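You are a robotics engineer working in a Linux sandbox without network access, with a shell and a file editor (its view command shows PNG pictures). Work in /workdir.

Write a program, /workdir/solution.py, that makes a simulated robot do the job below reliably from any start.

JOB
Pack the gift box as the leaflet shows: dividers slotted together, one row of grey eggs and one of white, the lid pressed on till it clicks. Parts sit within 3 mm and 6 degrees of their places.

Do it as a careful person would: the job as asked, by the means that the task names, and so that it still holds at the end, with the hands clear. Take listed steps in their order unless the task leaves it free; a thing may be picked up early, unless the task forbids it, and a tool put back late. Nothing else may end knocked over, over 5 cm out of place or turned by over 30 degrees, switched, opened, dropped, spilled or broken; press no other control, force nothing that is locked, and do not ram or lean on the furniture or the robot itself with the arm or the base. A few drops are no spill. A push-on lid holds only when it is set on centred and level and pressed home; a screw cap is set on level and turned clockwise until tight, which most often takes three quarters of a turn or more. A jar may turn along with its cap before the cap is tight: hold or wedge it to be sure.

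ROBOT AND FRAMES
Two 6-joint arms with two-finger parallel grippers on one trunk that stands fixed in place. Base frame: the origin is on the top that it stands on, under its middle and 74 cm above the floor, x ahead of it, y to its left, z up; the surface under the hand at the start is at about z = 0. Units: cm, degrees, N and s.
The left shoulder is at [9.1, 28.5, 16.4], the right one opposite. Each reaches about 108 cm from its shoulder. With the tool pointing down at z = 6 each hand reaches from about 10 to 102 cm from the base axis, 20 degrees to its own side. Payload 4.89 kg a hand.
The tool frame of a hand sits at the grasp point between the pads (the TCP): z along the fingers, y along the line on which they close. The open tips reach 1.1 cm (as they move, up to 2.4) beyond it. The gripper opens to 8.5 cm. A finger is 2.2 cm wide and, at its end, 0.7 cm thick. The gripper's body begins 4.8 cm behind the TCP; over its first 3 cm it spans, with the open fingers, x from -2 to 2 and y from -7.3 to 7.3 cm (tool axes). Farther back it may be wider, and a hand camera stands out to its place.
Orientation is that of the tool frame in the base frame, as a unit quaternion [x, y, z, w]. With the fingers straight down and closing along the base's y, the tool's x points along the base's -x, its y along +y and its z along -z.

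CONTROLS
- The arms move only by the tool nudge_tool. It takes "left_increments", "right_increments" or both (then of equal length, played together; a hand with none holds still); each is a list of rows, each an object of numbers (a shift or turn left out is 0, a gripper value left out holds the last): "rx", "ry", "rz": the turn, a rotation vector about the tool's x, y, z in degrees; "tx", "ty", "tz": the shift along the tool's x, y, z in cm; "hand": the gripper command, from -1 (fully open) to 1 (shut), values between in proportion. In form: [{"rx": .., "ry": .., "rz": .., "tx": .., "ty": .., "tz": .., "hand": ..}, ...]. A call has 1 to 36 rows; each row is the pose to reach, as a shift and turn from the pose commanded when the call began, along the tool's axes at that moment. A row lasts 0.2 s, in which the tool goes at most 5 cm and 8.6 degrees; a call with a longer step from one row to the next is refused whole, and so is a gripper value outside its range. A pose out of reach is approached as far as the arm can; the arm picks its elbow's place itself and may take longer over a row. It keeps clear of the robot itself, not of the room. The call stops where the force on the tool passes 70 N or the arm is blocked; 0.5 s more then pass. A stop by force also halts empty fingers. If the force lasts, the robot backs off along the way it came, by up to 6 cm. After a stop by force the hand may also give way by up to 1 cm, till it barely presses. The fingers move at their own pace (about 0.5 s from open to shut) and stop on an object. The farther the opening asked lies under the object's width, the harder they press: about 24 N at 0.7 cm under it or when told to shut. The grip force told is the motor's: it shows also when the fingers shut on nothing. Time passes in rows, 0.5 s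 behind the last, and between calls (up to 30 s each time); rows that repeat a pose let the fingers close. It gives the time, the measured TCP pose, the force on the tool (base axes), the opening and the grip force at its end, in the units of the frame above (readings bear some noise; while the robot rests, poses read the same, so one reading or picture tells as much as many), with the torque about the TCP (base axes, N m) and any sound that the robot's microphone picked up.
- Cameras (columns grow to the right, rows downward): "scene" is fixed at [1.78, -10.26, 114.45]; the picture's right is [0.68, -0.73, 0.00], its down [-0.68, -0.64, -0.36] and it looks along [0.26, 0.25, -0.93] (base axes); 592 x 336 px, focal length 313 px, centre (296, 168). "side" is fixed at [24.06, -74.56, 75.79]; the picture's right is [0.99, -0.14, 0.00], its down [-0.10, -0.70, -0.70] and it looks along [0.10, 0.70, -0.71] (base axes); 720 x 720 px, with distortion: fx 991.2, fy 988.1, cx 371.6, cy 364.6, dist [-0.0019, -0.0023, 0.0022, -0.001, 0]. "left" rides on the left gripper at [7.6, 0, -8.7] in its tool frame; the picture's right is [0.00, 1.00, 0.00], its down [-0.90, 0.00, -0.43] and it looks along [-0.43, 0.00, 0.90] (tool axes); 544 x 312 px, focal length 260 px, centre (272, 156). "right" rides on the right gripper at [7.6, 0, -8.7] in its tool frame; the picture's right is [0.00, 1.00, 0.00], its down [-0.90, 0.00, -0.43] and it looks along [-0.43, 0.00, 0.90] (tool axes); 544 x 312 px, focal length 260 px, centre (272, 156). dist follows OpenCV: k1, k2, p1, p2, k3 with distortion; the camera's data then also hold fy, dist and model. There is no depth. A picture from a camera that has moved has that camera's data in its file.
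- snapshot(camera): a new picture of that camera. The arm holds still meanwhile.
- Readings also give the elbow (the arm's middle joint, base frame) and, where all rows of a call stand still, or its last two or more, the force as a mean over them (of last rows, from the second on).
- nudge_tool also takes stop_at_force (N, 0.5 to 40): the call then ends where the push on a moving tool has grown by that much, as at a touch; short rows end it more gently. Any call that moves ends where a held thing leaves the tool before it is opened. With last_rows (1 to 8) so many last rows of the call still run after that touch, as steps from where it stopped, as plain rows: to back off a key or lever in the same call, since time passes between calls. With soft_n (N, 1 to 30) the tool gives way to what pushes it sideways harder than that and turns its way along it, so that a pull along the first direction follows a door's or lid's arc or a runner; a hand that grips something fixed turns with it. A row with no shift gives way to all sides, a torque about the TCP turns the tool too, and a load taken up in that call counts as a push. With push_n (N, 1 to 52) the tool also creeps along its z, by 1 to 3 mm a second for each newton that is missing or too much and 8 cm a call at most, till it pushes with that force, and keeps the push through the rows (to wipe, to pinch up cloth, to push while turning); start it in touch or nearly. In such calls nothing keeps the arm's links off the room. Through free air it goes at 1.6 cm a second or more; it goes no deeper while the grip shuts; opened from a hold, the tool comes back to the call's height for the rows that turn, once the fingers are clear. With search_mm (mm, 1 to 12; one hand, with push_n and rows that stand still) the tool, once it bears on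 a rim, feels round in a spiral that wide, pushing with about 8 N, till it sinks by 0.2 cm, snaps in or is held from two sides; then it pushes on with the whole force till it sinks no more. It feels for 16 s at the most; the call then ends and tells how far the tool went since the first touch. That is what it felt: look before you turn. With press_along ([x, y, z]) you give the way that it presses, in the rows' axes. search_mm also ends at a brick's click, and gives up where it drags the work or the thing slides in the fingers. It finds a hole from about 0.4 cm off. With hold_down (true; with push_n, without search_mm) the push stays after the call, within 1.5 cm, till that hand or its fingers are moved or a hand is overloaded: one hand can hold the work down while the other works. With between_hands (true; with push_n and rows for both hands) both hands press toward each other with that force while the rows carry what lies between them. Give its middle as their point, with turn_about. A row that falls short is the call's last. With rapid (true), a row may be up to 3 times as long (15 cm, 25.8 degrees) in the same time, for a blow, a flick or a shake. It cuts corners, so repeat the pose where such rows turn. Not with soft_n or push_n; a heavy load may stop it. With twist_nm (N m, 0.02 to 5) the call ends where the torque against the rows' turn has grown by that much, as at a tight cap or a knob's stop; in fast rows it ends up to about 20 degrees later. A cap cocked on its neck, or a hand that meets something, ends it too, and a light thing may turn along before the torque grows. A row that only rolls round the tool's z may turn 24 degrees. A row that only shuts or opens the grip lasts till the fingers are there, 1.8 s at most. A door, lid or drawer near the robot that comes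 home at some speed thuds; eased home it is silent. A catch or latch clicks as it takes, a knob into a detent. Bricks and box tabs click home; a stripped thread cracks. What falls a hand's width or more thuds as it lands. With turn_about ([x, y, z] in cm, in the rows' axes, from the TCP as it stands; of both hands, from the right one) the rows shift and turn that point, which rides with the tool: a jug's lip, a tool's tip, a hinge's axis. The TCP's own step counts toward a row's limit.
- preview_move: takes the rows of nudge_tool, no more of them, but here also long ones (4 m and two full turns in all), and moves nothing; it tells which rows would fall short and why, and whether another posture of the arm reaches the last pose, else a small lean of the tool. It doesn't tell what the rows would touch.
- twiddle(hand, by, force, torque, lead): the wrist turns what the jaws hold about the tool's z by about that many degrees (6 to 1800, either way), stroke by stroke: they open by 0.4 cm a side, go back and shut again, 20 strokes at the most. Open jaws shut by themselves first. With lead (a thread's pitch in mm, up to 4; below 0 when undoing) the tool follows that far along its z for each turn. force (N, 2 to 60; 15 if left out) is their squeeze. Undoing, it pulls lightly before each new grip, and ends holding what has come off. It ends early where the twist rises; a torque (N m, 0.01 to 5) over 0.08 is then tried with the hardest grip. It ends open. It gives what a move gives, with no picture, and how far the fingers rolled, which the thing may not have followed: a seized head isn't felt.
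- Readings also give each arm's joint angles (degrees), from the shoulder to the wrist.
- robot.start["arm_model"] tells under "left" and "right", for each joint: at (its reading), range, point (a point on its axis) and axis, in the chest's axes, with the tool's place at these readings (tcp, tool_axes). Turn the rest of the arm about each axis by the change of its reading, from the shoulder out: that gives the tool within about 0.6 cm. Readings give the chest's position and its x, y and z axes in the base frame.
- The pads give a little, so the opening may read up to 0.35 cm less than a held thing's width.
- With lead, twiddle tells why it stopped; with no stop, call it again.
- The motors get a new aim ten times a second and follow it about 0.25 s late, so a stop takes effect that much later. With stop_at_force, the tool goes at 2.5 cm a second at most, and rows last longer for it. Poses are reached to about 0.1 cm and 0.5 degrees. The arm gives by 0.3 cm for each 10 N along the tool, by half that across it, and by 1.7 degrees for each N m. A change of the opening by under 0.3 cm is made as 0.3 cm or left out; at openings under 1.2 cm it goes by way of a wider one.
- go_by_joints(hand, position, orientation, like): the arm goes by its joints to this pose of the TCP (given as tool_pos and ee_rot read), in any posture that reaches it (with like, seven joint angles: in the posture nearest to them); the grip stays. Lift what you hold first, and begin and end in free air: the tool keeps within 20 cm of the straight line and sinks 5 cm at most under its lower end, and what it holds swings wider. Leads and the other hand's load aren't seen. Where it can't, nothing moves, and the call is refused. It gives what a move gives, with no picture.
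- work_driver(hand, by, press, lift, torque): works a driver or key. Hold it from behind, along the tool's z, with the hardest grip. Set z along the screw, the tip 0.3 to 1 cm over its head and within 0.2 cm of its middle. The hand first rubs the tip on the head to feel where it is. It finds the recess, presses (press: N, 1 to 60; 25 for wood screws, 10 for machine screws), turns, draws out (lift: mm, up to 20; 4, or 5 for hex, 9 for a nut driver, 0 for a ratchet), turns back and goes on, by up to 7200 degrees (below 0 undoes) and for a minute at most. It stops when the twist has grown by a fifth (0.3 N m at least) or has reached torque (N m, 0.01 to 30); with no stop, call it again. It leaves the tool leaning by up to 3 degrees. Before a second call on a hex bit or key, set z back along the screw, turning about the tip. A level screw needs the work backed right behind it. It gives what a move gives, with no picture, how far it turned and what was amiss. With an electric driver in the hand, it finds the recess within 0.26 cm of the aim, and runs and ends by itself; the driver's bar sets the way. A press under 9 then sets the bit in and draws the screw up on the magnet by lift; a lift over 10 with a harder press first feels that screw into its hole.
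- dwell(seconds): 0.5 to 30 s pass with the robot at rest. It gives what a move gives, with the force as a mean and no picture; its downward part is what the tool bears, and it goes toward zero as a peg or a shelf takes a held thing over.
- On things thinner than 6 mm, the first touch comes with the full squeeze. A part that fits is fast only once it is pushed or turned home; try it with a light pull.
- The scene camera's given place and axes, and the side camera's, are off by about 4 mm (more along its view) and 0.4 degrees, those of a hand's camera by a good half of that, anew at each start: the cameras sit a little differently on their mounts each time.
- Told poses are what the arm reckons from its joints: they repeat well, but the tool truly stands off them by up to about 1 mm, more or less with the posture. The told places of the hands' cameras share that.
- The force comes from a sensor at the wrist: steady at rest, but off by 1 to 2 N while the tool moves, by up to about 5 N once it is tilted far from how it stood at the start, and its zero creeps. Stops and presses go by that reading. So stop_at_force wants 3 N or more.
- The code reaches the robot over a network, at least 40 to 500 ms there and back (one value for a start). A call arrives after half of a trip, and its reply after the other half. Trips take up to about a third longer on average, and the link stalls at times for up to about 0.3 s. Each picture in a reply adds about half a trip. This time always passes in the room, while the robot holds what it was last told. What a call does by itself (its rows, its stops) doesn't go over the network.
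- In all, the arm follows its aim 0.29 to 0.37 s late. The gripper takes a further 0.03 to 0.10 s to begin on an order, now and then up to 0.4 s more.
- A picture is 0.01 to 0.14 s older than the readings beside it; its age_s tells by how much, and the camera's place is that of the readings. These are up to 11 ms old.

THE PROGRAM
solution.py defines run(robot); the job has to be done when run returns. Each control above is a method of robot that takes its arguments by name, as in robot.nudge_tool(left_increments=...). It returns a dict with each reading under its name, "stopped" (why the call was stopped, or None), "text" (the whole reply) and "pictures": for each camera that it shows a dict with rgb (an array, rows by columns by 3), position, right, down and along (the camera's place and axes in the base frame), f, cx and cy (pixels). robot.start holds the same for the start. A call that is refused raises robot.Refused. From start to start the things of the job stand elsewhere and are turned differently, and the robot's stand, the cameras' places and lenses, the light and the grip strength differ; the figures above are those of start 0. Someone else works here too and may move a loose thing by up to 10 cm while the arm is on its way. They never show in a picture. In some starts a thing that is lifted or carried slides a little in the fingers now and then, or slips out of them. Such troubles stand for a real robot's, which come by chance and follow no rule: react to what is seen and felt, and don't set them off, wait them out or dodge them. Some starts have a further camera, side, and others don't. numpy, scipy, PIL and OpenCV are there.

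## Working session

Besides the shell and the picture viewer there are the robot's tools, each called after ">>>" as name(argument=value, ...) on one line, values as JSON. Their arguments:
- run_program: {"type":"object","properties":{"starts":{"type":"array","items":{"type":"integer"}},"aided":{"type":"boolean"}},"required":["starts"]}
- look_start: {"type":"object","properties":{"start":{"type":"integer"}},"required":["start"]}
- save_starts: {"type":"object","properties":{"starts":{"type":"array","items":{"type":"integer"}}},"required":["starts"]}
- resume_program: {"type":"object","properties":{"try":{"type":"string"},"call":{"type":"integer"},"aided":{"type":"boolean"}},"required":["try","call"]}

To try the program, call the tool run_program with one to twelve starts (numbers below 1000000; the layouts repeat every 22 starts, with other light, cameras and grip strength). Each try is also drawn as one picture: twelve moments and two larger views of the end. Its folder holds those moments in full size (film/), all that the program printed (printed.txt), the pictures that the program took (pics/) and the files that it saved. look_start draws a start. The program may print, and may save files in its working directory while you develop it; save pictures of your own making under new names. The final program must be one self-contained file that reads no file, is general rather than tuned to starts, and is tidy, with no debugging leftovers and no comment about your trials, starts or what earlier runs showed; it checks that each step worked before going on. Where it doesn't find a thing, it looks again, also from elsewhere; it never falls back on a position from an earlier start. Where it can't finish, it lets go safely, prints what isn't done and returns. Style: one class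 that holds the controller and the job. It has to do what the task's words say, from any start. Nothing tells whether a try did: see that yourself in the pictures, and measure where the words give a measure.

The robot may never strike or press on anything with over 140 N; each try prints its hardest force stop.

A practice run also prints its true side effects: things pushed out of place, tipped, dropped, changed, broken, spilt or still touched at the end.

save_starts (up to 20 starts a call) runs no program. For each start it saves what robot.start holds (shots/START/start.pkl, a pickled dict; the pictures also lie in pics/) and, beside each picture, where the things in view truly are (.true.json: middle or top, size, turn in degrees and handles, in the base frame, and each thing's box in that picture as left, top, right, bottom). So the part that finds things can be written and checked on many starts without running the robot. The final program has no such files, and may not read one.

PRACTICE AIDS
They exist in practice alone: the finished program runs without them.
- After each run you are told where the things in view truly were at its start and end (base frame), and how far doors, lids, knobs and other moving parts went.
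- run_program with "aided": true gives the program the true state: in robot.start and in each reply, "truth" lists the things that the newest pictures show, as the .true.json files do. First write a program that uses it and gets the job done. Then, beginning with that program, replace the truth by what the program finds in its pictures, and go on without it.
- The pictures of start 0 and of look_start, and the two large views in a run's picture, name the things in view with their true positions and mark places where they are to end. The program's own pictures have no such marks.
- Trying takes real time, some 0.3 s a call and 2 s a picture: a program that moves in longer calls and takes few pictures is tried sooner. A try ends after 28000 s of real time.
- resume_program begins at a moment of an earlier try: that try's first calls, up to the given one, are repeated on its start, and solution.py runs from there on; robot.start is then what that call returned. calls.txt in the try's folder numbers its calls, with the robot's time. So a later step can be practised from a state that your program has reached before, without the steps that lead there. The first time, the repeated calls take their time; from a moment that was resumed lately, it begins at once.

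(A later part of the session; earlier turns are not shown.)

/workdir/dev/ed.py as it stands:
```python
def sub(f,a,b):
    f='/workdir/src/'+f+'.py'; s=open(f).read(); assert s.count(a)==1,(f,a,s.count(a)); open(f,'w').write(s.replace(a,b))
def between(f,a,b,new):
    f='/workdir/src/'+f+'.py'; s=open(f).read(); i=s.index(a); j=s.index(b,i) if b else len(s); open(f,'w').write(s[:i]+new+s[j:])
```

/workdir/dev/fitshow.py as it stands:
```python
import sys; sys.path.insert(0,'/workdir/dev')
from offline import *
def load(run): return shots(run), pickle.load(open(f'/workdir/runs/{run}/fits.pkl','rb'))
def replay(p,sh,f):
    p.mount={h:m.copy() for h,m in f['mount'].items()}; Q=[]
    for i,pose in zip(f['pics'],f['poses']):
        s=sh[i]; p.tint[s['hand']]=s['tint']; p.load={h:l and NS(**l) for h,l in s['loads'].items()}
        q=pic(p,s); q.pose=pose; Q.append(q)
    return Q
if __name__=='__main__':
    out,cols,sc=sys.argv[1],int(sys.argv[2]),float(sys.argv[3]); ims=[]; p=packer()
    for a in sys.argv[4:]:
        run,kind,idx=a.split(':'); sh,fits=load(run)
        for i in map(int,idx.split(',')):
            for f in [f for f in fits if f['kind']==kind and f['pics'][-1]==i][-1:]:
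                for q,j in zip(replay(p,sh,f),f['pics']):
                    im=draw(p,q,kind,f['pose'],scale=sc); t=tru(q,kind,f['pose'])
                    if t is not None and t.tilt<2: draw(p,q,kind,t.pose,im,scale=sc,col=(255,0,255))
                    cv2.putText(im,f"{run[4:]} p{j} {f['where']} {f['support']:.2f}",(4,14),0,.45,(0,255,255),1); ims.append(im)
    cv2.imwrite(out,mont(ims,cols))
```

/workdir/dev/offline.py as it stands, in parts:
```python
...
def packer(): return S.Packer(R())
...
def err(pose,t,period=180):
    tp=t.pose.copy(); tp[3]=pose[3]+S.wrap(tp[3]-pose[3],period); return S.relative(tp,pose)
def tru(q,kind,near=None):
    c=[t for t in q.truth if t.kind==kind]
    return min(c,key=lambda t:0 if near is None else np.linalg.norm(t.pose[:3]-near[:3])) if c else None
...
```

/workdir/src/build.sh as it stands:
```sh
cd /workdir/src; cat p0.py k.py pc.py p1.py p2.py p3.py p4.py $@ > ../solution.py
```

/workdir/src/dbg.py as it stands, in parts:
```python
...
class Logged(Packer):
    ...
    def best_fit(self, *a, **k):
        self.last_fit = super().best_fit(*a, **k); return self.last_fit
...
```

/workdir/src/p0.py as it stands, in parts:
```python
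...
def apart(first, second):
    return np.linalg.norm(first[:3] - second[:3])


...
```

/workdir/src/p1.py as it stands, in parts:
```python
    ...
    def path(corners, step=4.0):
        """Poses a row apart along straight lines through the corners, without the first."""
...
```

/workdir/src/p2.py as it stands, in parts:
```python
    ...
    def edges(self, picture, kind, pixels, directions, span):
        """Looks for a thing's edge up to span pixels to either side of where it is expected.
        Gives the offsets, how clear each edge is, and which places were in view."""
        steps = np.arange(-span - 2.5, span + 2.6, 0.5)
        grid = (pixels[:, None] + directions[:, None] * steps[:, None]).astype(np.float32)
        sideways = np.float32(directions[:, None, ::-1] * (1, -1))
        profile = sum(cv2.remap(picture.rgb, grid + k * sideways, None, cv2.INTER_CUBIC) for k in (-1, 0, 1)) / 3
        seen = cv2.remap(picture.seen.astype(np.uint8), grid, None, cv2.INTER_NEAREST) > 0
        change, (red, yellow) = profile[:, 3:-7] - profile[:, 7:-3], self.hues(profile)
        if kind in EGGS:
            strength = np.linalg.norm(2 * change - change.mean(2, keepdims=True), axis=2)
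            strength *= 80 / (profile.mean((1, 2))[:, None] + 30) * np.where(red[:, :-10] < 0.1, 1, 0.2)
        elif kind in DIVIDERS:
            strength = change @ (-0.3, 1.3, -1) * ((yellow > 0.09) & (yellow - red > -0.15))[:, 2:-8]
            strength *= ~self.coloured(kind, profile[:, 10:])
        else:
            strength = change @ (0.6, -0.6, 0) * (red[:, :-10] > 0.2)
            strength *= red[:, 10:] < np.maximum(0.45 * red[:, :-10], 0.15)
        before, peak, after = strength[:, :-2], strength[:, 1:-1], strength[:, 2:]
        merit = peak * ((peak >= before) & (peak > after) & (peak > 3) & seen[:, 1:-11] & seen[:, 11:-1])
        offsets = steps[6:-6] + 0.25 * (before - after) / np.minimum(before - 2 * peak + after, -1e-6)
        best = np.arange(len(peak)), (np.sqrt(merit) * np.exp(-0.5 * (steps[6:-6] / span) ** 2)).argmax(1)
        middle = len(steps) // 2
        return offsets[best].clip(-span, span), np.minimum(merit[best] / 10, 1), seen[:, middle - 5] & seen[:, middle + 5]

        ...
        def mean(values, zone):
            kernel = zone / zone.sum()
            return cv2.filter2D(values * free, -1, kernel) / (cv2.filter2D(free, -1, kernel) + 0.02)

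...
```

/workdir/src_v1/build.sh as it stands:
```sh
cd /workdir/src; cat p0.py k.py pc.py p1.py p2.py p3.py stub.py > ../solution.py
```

View /tmp/a.png

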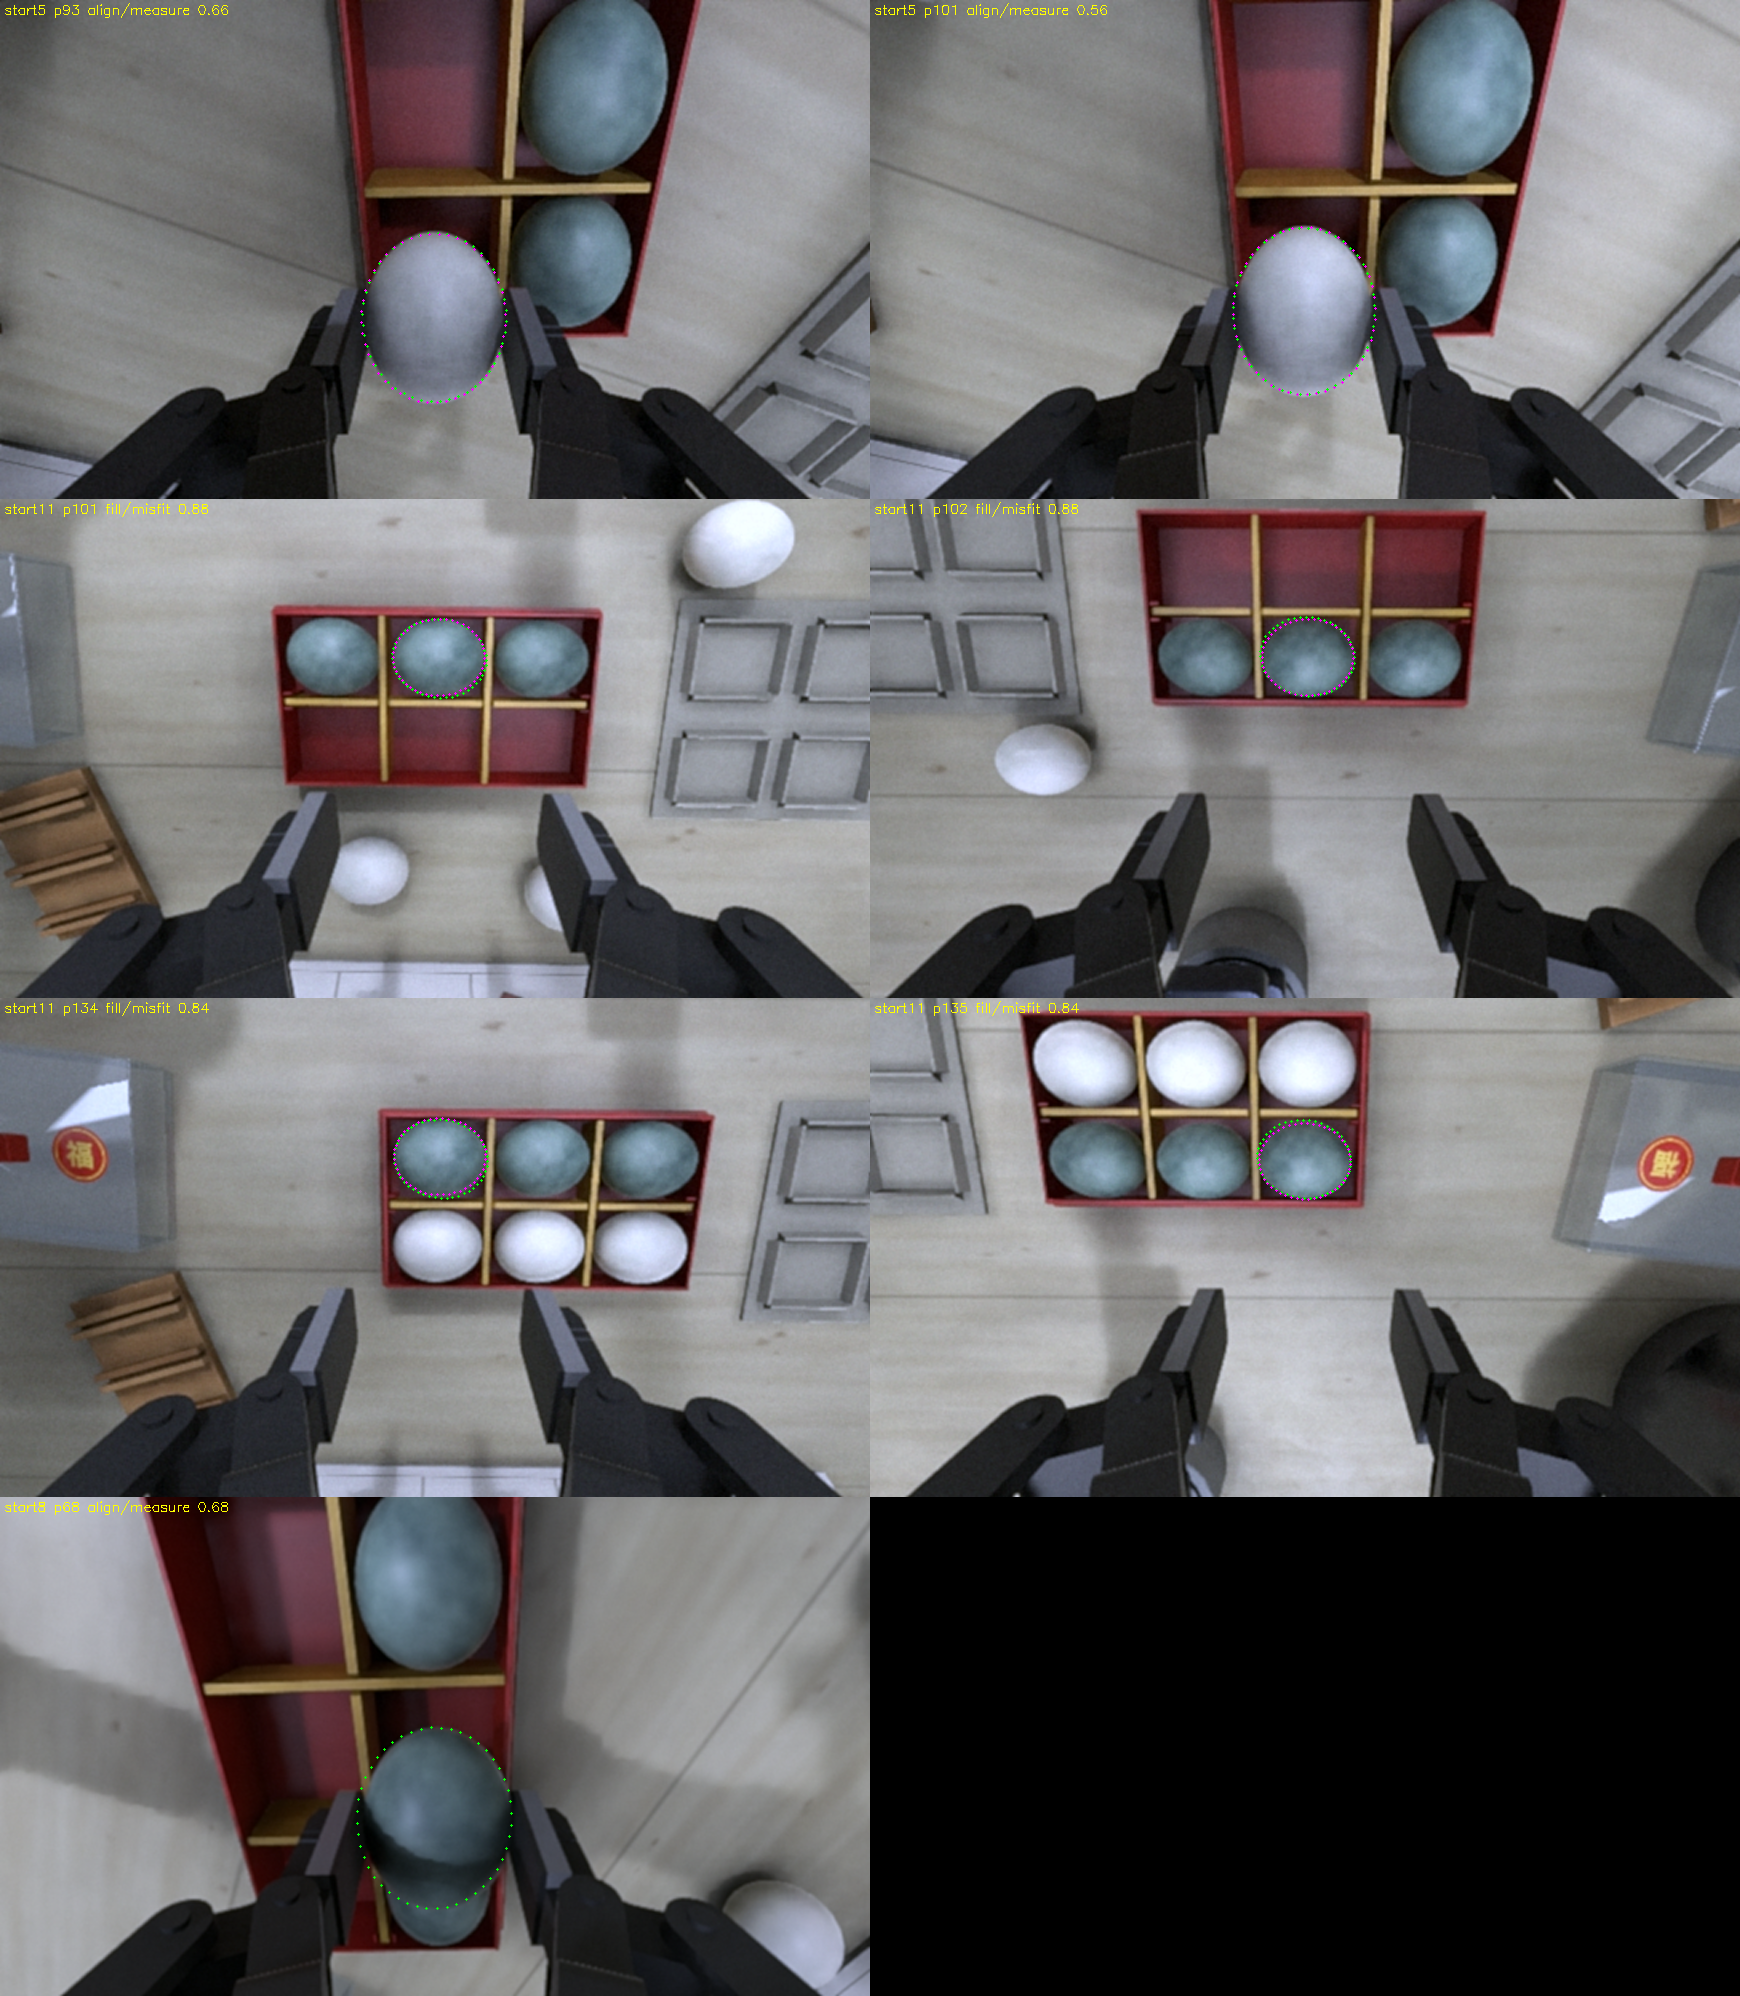

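```bash
cd /workdir && cat > dev/eggstat.py <<'E'
import sys,os; sys.path.insert(0,'/workdir/dev')
from fitshow import *
import glob
def data(runs):
    out=[]; p=packer()
    for run in runs:
        fn=f'/tmp/egg_{run}.pkl'
        if not os.path.exists(fn):
            sh,fits=load(run); D=[]
            for f in fits:
                if f['kind'] in S.EGGS:
                    Q=replay(p,sh,f); t=tru(Q[0],f['kind'],f['pose'])
                    if t is None or S.apart(t.pose,f['pose'])>1.5: continue
                    for q in Q: q.rgb=q.rgb.astype(np.float16); del q.shot,q.rays
                    D.append((run,f,Q,t))
            pickle.dump(D,open(fn,'wb'))
        out+=pickle.load(open(fn,'rb'))
    return out
def stats(D,p,verbose=False,only=None):
    R={}
    for run,f,Q,t in D:
        w=f['where'].split('/')[-1]
        if w=='seated' or only and w not in only: continue
        p.mount=f['mount']; k=f['kind']
        Q=[NS(**{**vars(q),'rgb':q.rgb.astype(np.float32)}) for q in Q]
        fr={'misfit':S.PLACED,'measure':S.HELD}.get(w,S.LYING)[k]
        r=p.best_fit(Q,k,f['before'],fr); e=err(r.pose,t)[:4]
        R.setdefault((w,k),[]).append(np.r_[e,r.support])
        if verbose and (np.hypot(*e[:2])>0.2 or abs(e[3])>3.5): print(run,f['pics'],w,k,e,'%.2f'%r.support,'tilt',t.tilt)
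    for k,v in sorted(R.items()):
        v=np.array(v); print(k,len(v),'rms',np.sqrt((v[:,:4]**2).mean(0)),'zmean %.2f'%v[:,2].mean(),'max',np.abs(v[:,:4]).max(0),'support min %.2f mean %.2f'%(v[:,4].min(),v[:,4].mean()))
if __name__=='__main__':
    runs=[r.split('/')[-2] for r in sorted(glob.glob('/workdir/runs/*/fits.pkl')) if r.split('/')[-2]>='011']
    stats(data(runs),packer(),'-v' in sys.argv,[a for a in sys.argv[1:] if a!='-v'])
E
time python dev/eggstat.py; python - <<'E'
import sys; sys.path.insert(0,'/workdir/dev')
from ed import *
sub('p2','''            strength *= 80 / (profile.mean((1, 2))[:, None] + 30) * np.where(red[:, :-10] < 0.1, 1, 0.2)
''','''            strength = np.where(red[:, 9:-1] > 0.15, change @ (-1.5, 1.5, 0), strength)
            strength *= 80 / (profile.mean((1, 2))[:, None] + 30) * np.where(red[:, :-10] < 0.1, 1, 0.2)
''')
E
sh src/build.sh dbg.py; python dev/eggstat.py -v
```

```text
('approach', 'grey') 29 rms [0.1  0.06 0.23 2.45] zmean 0.06 max [0.25 0.17 0.86 8.  ] support min 0.76 mean 0.93
('approach', 'white') 25 rms [0.08 0.06 0.11 0.86] zmean 0.03 max [0.18 0.1  0.27 2.41] support min 0.94 mean 0.99
('grasp', 'grey') 56 rms [0.12 0.06 0.12 1.62] zmean -0.02 max [0.34 0.16 0.27 3.72] support min 0.75 mean 0.91
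('grasp', 'white') 48 rms [0.09 0.07 0.1  1.27] zmean -0.02 max [0.22 0.15 0.44 4.48] support min 0.73 mean 0.92
('measure', 'grey') 43 rms [0.1  0.06 0.11 1.34] zmean -0.03 max [0.3  0.13 0.24 5.32] support min 0.70 mean 0.87
('measure', 'white') 46 rms [0.09 0.06 0.12 1.09] zmean -0.06 max [0.21 0.13 0.38 3.61] support min 0.56 mean 0.84
('misfit', 'grey') 45 rms [0.07 0.05 0.26 1.47] zmean 0.23 max [0.18 0.13 0.73 6.05] support min 0.82 mean 0.93
('misfit', 'white') 37 rms [0.06 0.04 0.24 0.66] zmean 0.20 max [0.1  0.11 0.36 1.54] support min 0.92 mean 0.99
011_start0 [84] measure grey [ 0.11 -0.02 -0.33  4.67] 0.91 tilt 0
011_start0 [87] approach grey [ 0.01 -0.03 -0.09  4.25] 0.96 tilt 0
011_start0 [121] grasp white [ 0.05  0.03 -0.06  4.48] 0.87 tilt 0
011_start0 [122] measure white [ 0.08 -0.02  0.02  3.81] 0.75 tilt 1
011_start0 [130, 131] misfit grey [-0.04 -0.   -0.08  5.92] 0.86 tilt 0
011_start0 [136, 137] misfit white [ 0.02 -0.11 -0.66  5.22] 0.80 tilt 0
011_start3 [62] approach grey [ 0.24  0.01 -0.15  1.37] 0.96 tilt 0
011_start3 [63] grasp grey [ 0.34  0.01 -0.22  2.77] 0.87 tilt 0
011_start3 [64] grasp grey [ 0.22  0.   -0.03 -0.18] 0.93 tilt 0
011_start3 [66] measure grey [ 0.24 -0.04 -0.26  0.16] 0.84 tilt 1
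011_start3 [67, 68] misfit grey [0.23 0.06 0.16 4.89] 0.76 tilt 0
011_start3 [70] grasp grey [ 0.25  0.03 -0.17  3.72] 0.93 tilt 0
011_start3 [74, 75] misfit grey [-0.12 -0.04  0.2   5.65] 0.76 tilt 0
011_start3 [78] grasp grey [ 0.37 -0.01 -0.26 -7.34] 0.70 tilt 0
011_start3 [79] measure grey [ 0.41 -0.01 -0.4   1.94] 0.83 tilt 0
011_start3 [84] grasp grey [ 0.26 -0.04 -0.29 -0.06] 0.58 tilt 0
011_start3 [85] measure grey [ 0.48 -0.03 -0.49  4.76] 0.87 tilt 0
011_start3 [86, 87] misfit grey [-0.15 -0.13 -0.06  3.6 ] 0.74 tilt 0
011_start3 [93, 94] misfit grey [ 0.08  0.    0.29 -5.13] 0.78 tilt 0
011_start3 [95] approach grey [-0.14  0.05  0.3  -5.06] 0.73 tilt 0
011_start3 [96] grasp grey [ 0.22 -0.04 -0.24 -1.93] 0.85 tilt 0
011_start3 [97] grasp grey [ 0.27 -0.06 -0.21 -0.35] 0.88 tilt 0
011_start3 [98] measure grey [ 0.39 -0.02 -0.4  -3.11] 0.81 tilt 0
011_start3 [99, 100] misfit grey [ 0.05  0.07 -0.11 -7.35] 0.81 tilt 0
011_start3 [104] measure white [ 0.22 -0.11 -0.47 -1.89] 0.75 tilt 0
011_start3 [105] measure white [ 0.29 -0.08 -0.35  0.4 ] 0.87 tilt 0
011_start3 [106, 107] misfit white [ 0.09  0.25 -0.1  15.69] 0.72 tilt 0
011_start3 [112] measure white [ 0.4  -0.08 -0.38 -0.44] 0.94 tilt 1
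011_start3 [113, 114] misfit white [-0.01  0.05 -0.96  3.5 ] 0.78 tilt 0
011_start3 [120, 121] misfit white [-0.04 -0.08 -0.14 11.38] 0.80 tilt 0
011_start3 [122] approach white [-0.14 -0.15  0.23  3.1 ] 0.71 tilt 0
011_start3 [123] grasp white [ 0.17  0.09 -0.28 -3.94] 0.79 tilt 0
011_start3 [128, 129] misfit grey [ 0.16 -0.11 -0.31  4.68] 0.74 tilt 0
011_start3 [134] grasp grey [ 0.25  0.12 -0.12 -7.62] 0.71 tilt 0
011_start3 [136, 137] misfit grey [ 0.06 -0.05 -0.05  3.68] 0.78 tilt 0
011_start3 [140, 141] misfit white [ 0.12  0.21 -0.06 14.42] 0.71 tilt 0
011_start3 [144, 145] misfit white [ 0.07  0.07 -0.89  4.11] 0.92 tilt 0
012_start1 [73] approach grey [ 0.07  0.17 -0.28 -3.69] 0.94 tilt 120
012_start1 [75] grasp grey [ 0.1   0.13 -0.19 -3.68] 0.86 tilt 120
012_start1 [85, 86] misfit white [ 0.05 -0.09 -0.5  12.19] 0.82 tilt 0
012_start1 [99, 100] misfit white [ 0.   -0.08 -0.18  7.24] 0.85 tilt 0
012_start1 [107, 108] misfit white [-0.02 -0.05 -0.05  6.81] 0.81 tilt 0
012_start11 [89] grasp grey [ 0.21 -0.09 -0.1  -1.41] 0.83 tilt 0
012_start11 [92] measure grey [ 0.2  -0.07 -0.33  4.92] 0.80 tilt 1
012_start11 [94, 95] misfit grey [-0.    0.09 -0.31  4.15] 0.82 tilt 0
012_start11 [96] approach grey [ 0.01 -0.03 -0.05 -4.52] 0.88 tilt 0
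012_start11 [99] measure grey [ 0.03  0.11 -0.24 -3.7 ] 0.91 tilt 0
012_start11 [100] measure grey [-0.03  0.32 -0.37 -1.6 ] 0.88 tilt 0
012_start11 [101, 102] misfit grey [ 0.09  0.07  0.42 13.08] 0.81 tilt 0
012_start11 [103] approach grey [-0.15 -0.2   0.63 -7.14] 0.77 tilt 0
012_start11 [104] grasp grey [ -0.3   -0.17   0.7  -13.07] 0.69 tilt 0
012_start11 [105] grasp grey [  0.01  -0.2    0.23 -26.18] 0.52 tilt 0
012_start11 [108] approach grey [-0.16 -0.21  0.15  7.68] 0.81 tilt 0
012_start11 [109] grasp grey [  0.15  -0.27   0.2  -25.88] 0.71 tilt 0
012_start11 [110] grasp grey [ -0.02  -0.29   0.1  -17.98] 0.64 tilt 0
012_start11 [118, 119] misfit white [  0.18  -0.11  -0.02 -15.41] 0.76 tilt 0
012_start11 [125, 126] misfit white [ 0.23 -0.15  0.38 -5.21] 0.79 tilt 0
012_start11 [130] measure white [ 0.1   0.01 -0.44  8.13] 0.85 tilt 0
012_start11 [131] measure white [-0.05 -0.13 -0.03  5.24] 0.83 tilt 0
012_start11 [132, 133] misfit white [-0.01 -0.   -0.67  6.07] 0.85 tilt 0
012_start11 [134, 135] misfit grey [ 0.11 -0.02  0.45 12.11] 0.83 tilt 0
012_start11 [136] approach grey [ 0.08 -0.03  0.56  4.46] 0.81 tilt 0
012_start11 [145, 146] misfit white [  0.15  -0.15  -0.36 -13.48] 0.84 tilt 0
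012_start11 [149, 150] misfit white [ 0.   -0.   -0.73  5.13] 0.88 tilt 0
012_start5 [60, 61] misfit grey [-0.13 -0.18  0.13  4.57] 0.78 tilt 0
012_start5 [72, 73] misfit grey [0.18 0.24 0.2  5.22] 0.78 tilt 0
012_start5 [87, 88] misfit white [-0.14 -0.18 -0.49 -0.34] 0.82 tilt 0
012_start5 [116] measure white [ 0.21 -0.   -0.19  3.2 ] 0.74 tilt 1
012_start5 [123] grasp white [ 0.22 -0.04 -0.44 -3.45] 0.74 tilt 0
012_start5 [140, 141] misfit white [ 0.04  0.16 -0.45 11.5 ] 0.77 tilt 0
012_start5 [142, 143] misfit grey [ 0.01 -0.09 -0.25  4.66] 0.80 tilt 0
012_start5 [152, 153] misfit white [ 0.06  0.21 -0.46 11.94] 0.77 tilt 0
012_start8 [54] measure grey [ 0.03 -0.02 -0.09  5.32] 0.85 tilt 0
012_start8 [55, 56] misfit grey [ 0.03  0.03 -0.18  4.5 ] 0.73 tilt 0
012_start8 [67] measure grey [ 0.27 -0.08 -0.26  1.05] 0.85 tilt 4
012_start8 [77, 78] misfit grey [0.13 0.05 0.25 8.62] 0.78 tilt 0
012_start8 [79] approach grey [0.02 0.03 0.45 9.84] 0.78 tilt 0
012_start8 [80] grasp grey [-0.05 -0.05  0.02 -3.73] 0.79 tilt 0
012_start8 [82, 83] misfit grey [-0.06 -0.1   0.11 14.08] 0.76 tilt 0
012_start8 [89, 90] misfit white [-0.    0.04 -0.53  7.34] 0.90 tilt 0
012_start8 [93] grasp white [-0.18 -0.08  0.02  0.56] 1.00 tilt 0
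012_start8 [103, 104] misfit white [-0.06  0.12 -0.73  3.99] 0.82 tilt 0
012_start8 [109, 110] misfit grey [ 0.03  0.06  0.12 -6.42] 0.78 tilt 0
012_start8 [111, 112] misfit white [ 0.05  0.09 -0.63  6.03] 0.86 tilt 0
012_start8 [113, 114] misfit white [-0.04  0.03 -0.75  4.22] 0.82 tilt 0
('approach', 'grey') 29 rms [0.1  0.07 0.22 3.52] zmean 0.04 max [0.24 0.21 0.63 9.84] support min 0.70 mean 0.89
('approach', 'white') 25 rms [0.09 0.07 0.11 1.03] zmean 0.02 max [0.18 0.15 0.23 3.1 ] support min 0.71 mean 0.98
('grasp', 'grey') 56 rms [0.14 0.08 0.16 6.19] zmean -0.05 max [ 0.37  0.29  0.7  26.18] support min 0.52 mean 0.85
('grasp', 'white') 48 rms [0.09 0.07 0.11 1.36] zmean -0.04 max [0.22 0.15 0.44 4.48] support min 0.68 mean 0.91
('measure', 'grey') 43 rms [0.15 0.08 0.21 2.1 ] zmean -0.15 max [0.48 0.32 0.49 5.32] support min 0.72 mean 0.87
('measure', 'white') 46 rms [0.13 0.07 0.18 2.19] zmean -0.13 max [0.4  0.19 0.47 8.13] support min 0.67 mean 0.83
('misfit', 'grey') 45 rms [0.11 0.08 0.27 4.73] zmean -0.06 max [ 0.23  0.24  0.55 14.08] support min 0.67 mean 0.81
('misfit', 'white') 37 rms [0.09 0.13 0.52 7.03] zmean -0.34 max [ 0.23  0.25  1.19 15.69] support min 0.71 mean 0.82
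real	0m25.575s
user	0m24.807s
sys	0m1.033s
```

```bash
cd /workdir && for v in "strength *= (red[:, 9:-1] < 0.15) | (change[..., 2] > 0)" "strength = np.where(red[:, 9:-1] > 0.15, change @ (0, 0, 2.5), strength)" "strength = np.where(red[:, 9:-1] > 0.15, change @ (-0.4, 1.4, 1.4), strength)" "strength *= (red[:, 3:-7] < 0.15)"; do echo "$v"; python - "$v" <<'E'
import sys,re; 
s=open('/workdir/src/p2.py').read().split('\n')
i=[k for k,l in enumerate(s) if 'strength *= 80' in l][0]
s[i-1]=' '*12+sys.argv[1]
open('/workdir/src/p2.py','w').write('\n'.join(s))
E
sh src/build.sh dbg.py; python dev/eggstat.py | cut -c1-150; done
```

```text
strength *= (red[:, 9:-1] < 0.15) | (change[..., 2] > 0)
('approach', 'grey') 29 rms [0.1  0.06 0.23 2.44] zmean 0.06 max [0.25 0.17 0.86 7.8 ] support min 0.76 mean 0.93
('approach', 'white') 25 rms [0.08 0.06 0.11 0.86] zmean 0.03 max [0.18 0.1  0.27 2.41] support min 0.94 mean 0.99
('grasp', 'grey') 56 rms [0.12 0.06 0.12 1.61] zmean -0.01 max [0.34 0.16 0.27 3.72] support min 0.72 mean 0.90
('grasp', 'white') 48 rms [0.09 0.07 0.1  1.27] zmean -0.02 max [0.22 0.15 0.44 4.48] support min 0.73 mean 0.92
('measure', 'grey') 43 rms [0.16 0.06 0.16 1.92] zmean -0.06 max [0.68 0.13 0.6  7.9 ] support min 0.72 mean 0.85
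('measure', 'white') 46 rms [0.09 0.06 0.12 1.1 ] zmean -0.06 max [0.21 0.13 0.38 3.61] support min 0.56 mean 0.84
('misfit', 'grey') 45 rms [0.07 0.05 0.23 0.88] zmean 0.21 max [0.18 0.1  0.39 2.22] support min 0.82 mean 0.93
('misfit', 'white') 37 rms [0.06 0.04 0.24 0.64] zmean 0.20 max [0.1  0.11 0.36 1.54] support min 0.89 mean 0.99
strength = np.where(red[:, 9:-1] > 0.15, change @ (0, 0, 2.5), strength)
('approach', 'grey') 29 rms [0.1  0.06 0.19 1.93] zmean 0.04 max [0.24 0.17 0.44 4.52] support min 0.76 mean 0.93
('approach', 'white') 25 rms [0.08 0.06 0.11 0.86] zmean 0.03 max [0.18 0.1  0.28 2.41] support min 0.94 mean 0.99
('grasp', 'grey') 56 rms [0.12 0.06 0.12 1.6 ] zmean -0.01 max [0.34 0.16 0.31 3.72] support min 0.73 mean 0.90
('grasp', 'white') 48 rms [0.09 0.07 0.1  1.31] zmean -0.02 max [0.22 0.15 0.44 4.48] support min 0.73 mean 0.92
('measure', 'grey') 43 rms [0.18 0.05 0.17 1.91] zmean -0.06 max [0.79 0.13 0.7  5.81] support min 0.67 mean 0.85
('measure', 'white') 46 rms [0.09 0.06 0.1  0.98] zmean -0.05 max [0.2  0.13 0.31 3.04] support min 0.56 mean 0.83
('misfit', 'grey') 45 rms [0.07 0.05 0.24 0.97] zmean 0.21 max [0.18 0.13 0.45 2.24] support min 0.83 mean 0.93
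('misfit', 'white') 37 rms [0.06 0.04 0.24 0.63] zmean 0.19 max [0.11 0.11 0.36 1.57] support min 0.85 mean 0.98
strength = np.where(red[:, 9:-1] > 0.15, change @ (-0.4, 1.4, 1.4), strength)
('approach', 'grey') 29 rms [0.1  0.06 0.18 1.93] zmean 0.04 max [0.24 0.17 0.42 4.52] support min 0.76 mean 0.93
('approach', 'white') 25 rms [0.08 0.06 0.11 0.85] zmean 0.03 max [0.18 0.1  0.3  2.41] support min 0.90 mean 0.98
('grasp', 'grey') 56 rms [0.12 0.06 0.12 1.6 ] zmean -0.01 max [0.34 0.16 0.31 3.72] support min 0.71 mean 0.90
('grasp', 'white') 48 rms [0.09 0.07 0.1  1.29] zmean -0.02 max [0.22 0.15 0.44 4.48] support min 0.73 mean 0.92
('measure', 'grey') 43 rms [0.17 0.06 0.16 1.86] zmean -0.05 max [0.69 0.2  0.61 6.15] support min 0.69 mean 0.85
('measure', 'white') 46 rms [0.09 0.06 0.12 1.01] zmean -0.06 max [0.21 0.13 0.41 3.54] support min 0.55 mean 0.83
('misfit', 'grey') 45 rms [0.07 0.05 0.23 0.92] zmean 0.21 max [0.19 0.12 0.38 2.27] support min 0.83 mean 0.94
('misfit', 'white') 37 rms [0.06 0.04 0.25 0.63] zmean 0.19 max [0.11 0.11 0.37 1.55] support min 0.85 mean 0.98
strength *= (red[:, 3:-7] < 0.15)
('approach', 'grey') 29 rms [0.1  0.06 0.19 2.03] zmean 0.04 max [0.24 0.17 0.49 4.52] support min 0.76 mean 0.93
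('approach', 'white') 25 rms [0.08 0.06 0.11 0.85] zmean 0.03 max [0.18 0.1  0.31 2.41] support min 0.90 mean 0.98
('grasp', 'grey') 56 rms [0.12 0.06 0.12 1.67] zmean -0.02 max [0.34 0.16 0.32 3.72] support min 0.71 mean 0.90
('grasp', 'white') 48 rms [0.09 0.07 0.1  1.52] zmean -0.03 max [0.22 0.15 0.44 6.07] support min 0.73 mean 0.92
('measure', 'grey') 43 rms [0.13 0.06 0.14 1.9 ] zmean -0.06 max [0.56 0.14 0.49 7.34] support min 0.67 mean 0.86
('measure', 'white') 46 rms [0.08 0.06 0.11 0.91] zmean -0.06 max [0.21 0.13 0.31 2.9 ] support min 0.56 mean 0.83
('misfit', 'grey') 45 rms [0.07 0.05 0.25 1.  ] zmean 0.22 max [0.18 0.12 0.47 3.11] support min 0.83 mean 0.94
('misfit', 'white') 37 rms [0.06 0.04 0.25 0.64] zmean 0.19 max [0.11 0.11 0.36 1.55] support min 0.85 mean 0.98
```

```bash
cd /workdir && python - "strength = np.where(red[:, 9:-1] > 0.15, change @ (-0.4, 1.4, 1.4), strength)" <<'E'
import sys,re; 
s=open('/workdir/src/p2.py').read().split('\n')
i=[k for k,l in enumerate(s) if 'strength *= 80' in l][0]
s[i-1]=' '*12+sys.argv[1]
open('/workdir/src/p2.py','w').write('\n'.join(s))
E
sh src/build.sh dbg.py; python dev/eggstat.py -v | grep -v "^(" | cut -c1-150; python dev/fitshow.py /tmp/a.png 3 1.1 011_start3:grey:63,78,79,85,98,66
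```

```text
011_start0 [87] approach grey [ 0.01 -0.03 -0.09  4.25] 0.96 tilt 0
011_start0 [121] grasp white [ 0.05  0.03 -0.06  4.48] 0.87 tilt 0
011_start3 [62] approach grey [ 0.24  0.01 -0.15  1.37] 0.96 tilt 0
011_start3 [63] grasp grey [ 0.34  0.01 -0.22  2.77] 0.87 tilt 0
011_start3 [64] grasp grey [ 0.22  0.   -0.03 -0.18] 0.93 tilt 0
011_start3 [70] grasp grey [ 0.25  0.03 -0.17  3.72] 0.93 tilt 0
011_start3 [79] measure grey [ 0.57 -0.03 -0.36 -0.21] 0.73 tilt 0
011_start3 [85] measure grey [ 0.69 -0.03 -0.61  1.73] 0.89 tilt 0
011_start3 [98] measure grey [ 0.24  0.   -0.26  5.66] 0.81 tilt 0
011_start3 [112] measure white [ 0.21 -0.08 -0.26  0.09] 0.82 tilt 1
012_start1 [73] approach grey [ 0.07  0.17 -0.28 -3.69] 0.94 tilt 120
012_start1 [75] grasp grey [ 0.1   0.13 -0.19 -3.68] 0.86 tilt 120
012_start1 [101, 102] misfit grey [-0.19 -0.1   0.   -0.71] 0.93 tilt 0
012_start11 [89] grasp grey [ 0.21 -0.09 -0.1  -1.41] 0.83 tilt 0
012_start11 [96] approach grey [ 0.01 -0.03 -0.05 -4.52] 0.88 tilt 0
012_start11 [104] grasp grey [-0.23 -0.02  0.31  0.7 ] 0.90 tilt 0
012_start11 [109] grasp grey [-0.21 -0.08  0.22  0.88] 0.85 tilt 0
012_start5 [59] measure grey [ 0.26 -0.06 -0.25  6.15] 0.81 tilt 1
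012_start5 [93] measure white [ 0.12  0.09 -0.41  3.54] 0.72 tilt 0
012_start5 [123] grasp white [ 0.22 -0.04 -0.44 -3.45] 0.74 tilt 0
012_start8 [60] measure grey [ 0.17  0.01  0.04 -5.49] 0.74 tilt 4
012_start8 [68] measure grey [-0.09 -0.2   0.07 -3.18] 0.73 tilt 4
012_start8 [75] measure grey [-0.19 -0.13  0.14  1.56] 0.85 tilt 4
012_start8 [93] grasp white [-0.18 -0.08  0.02  0.56] 1.00 tilt 0
```

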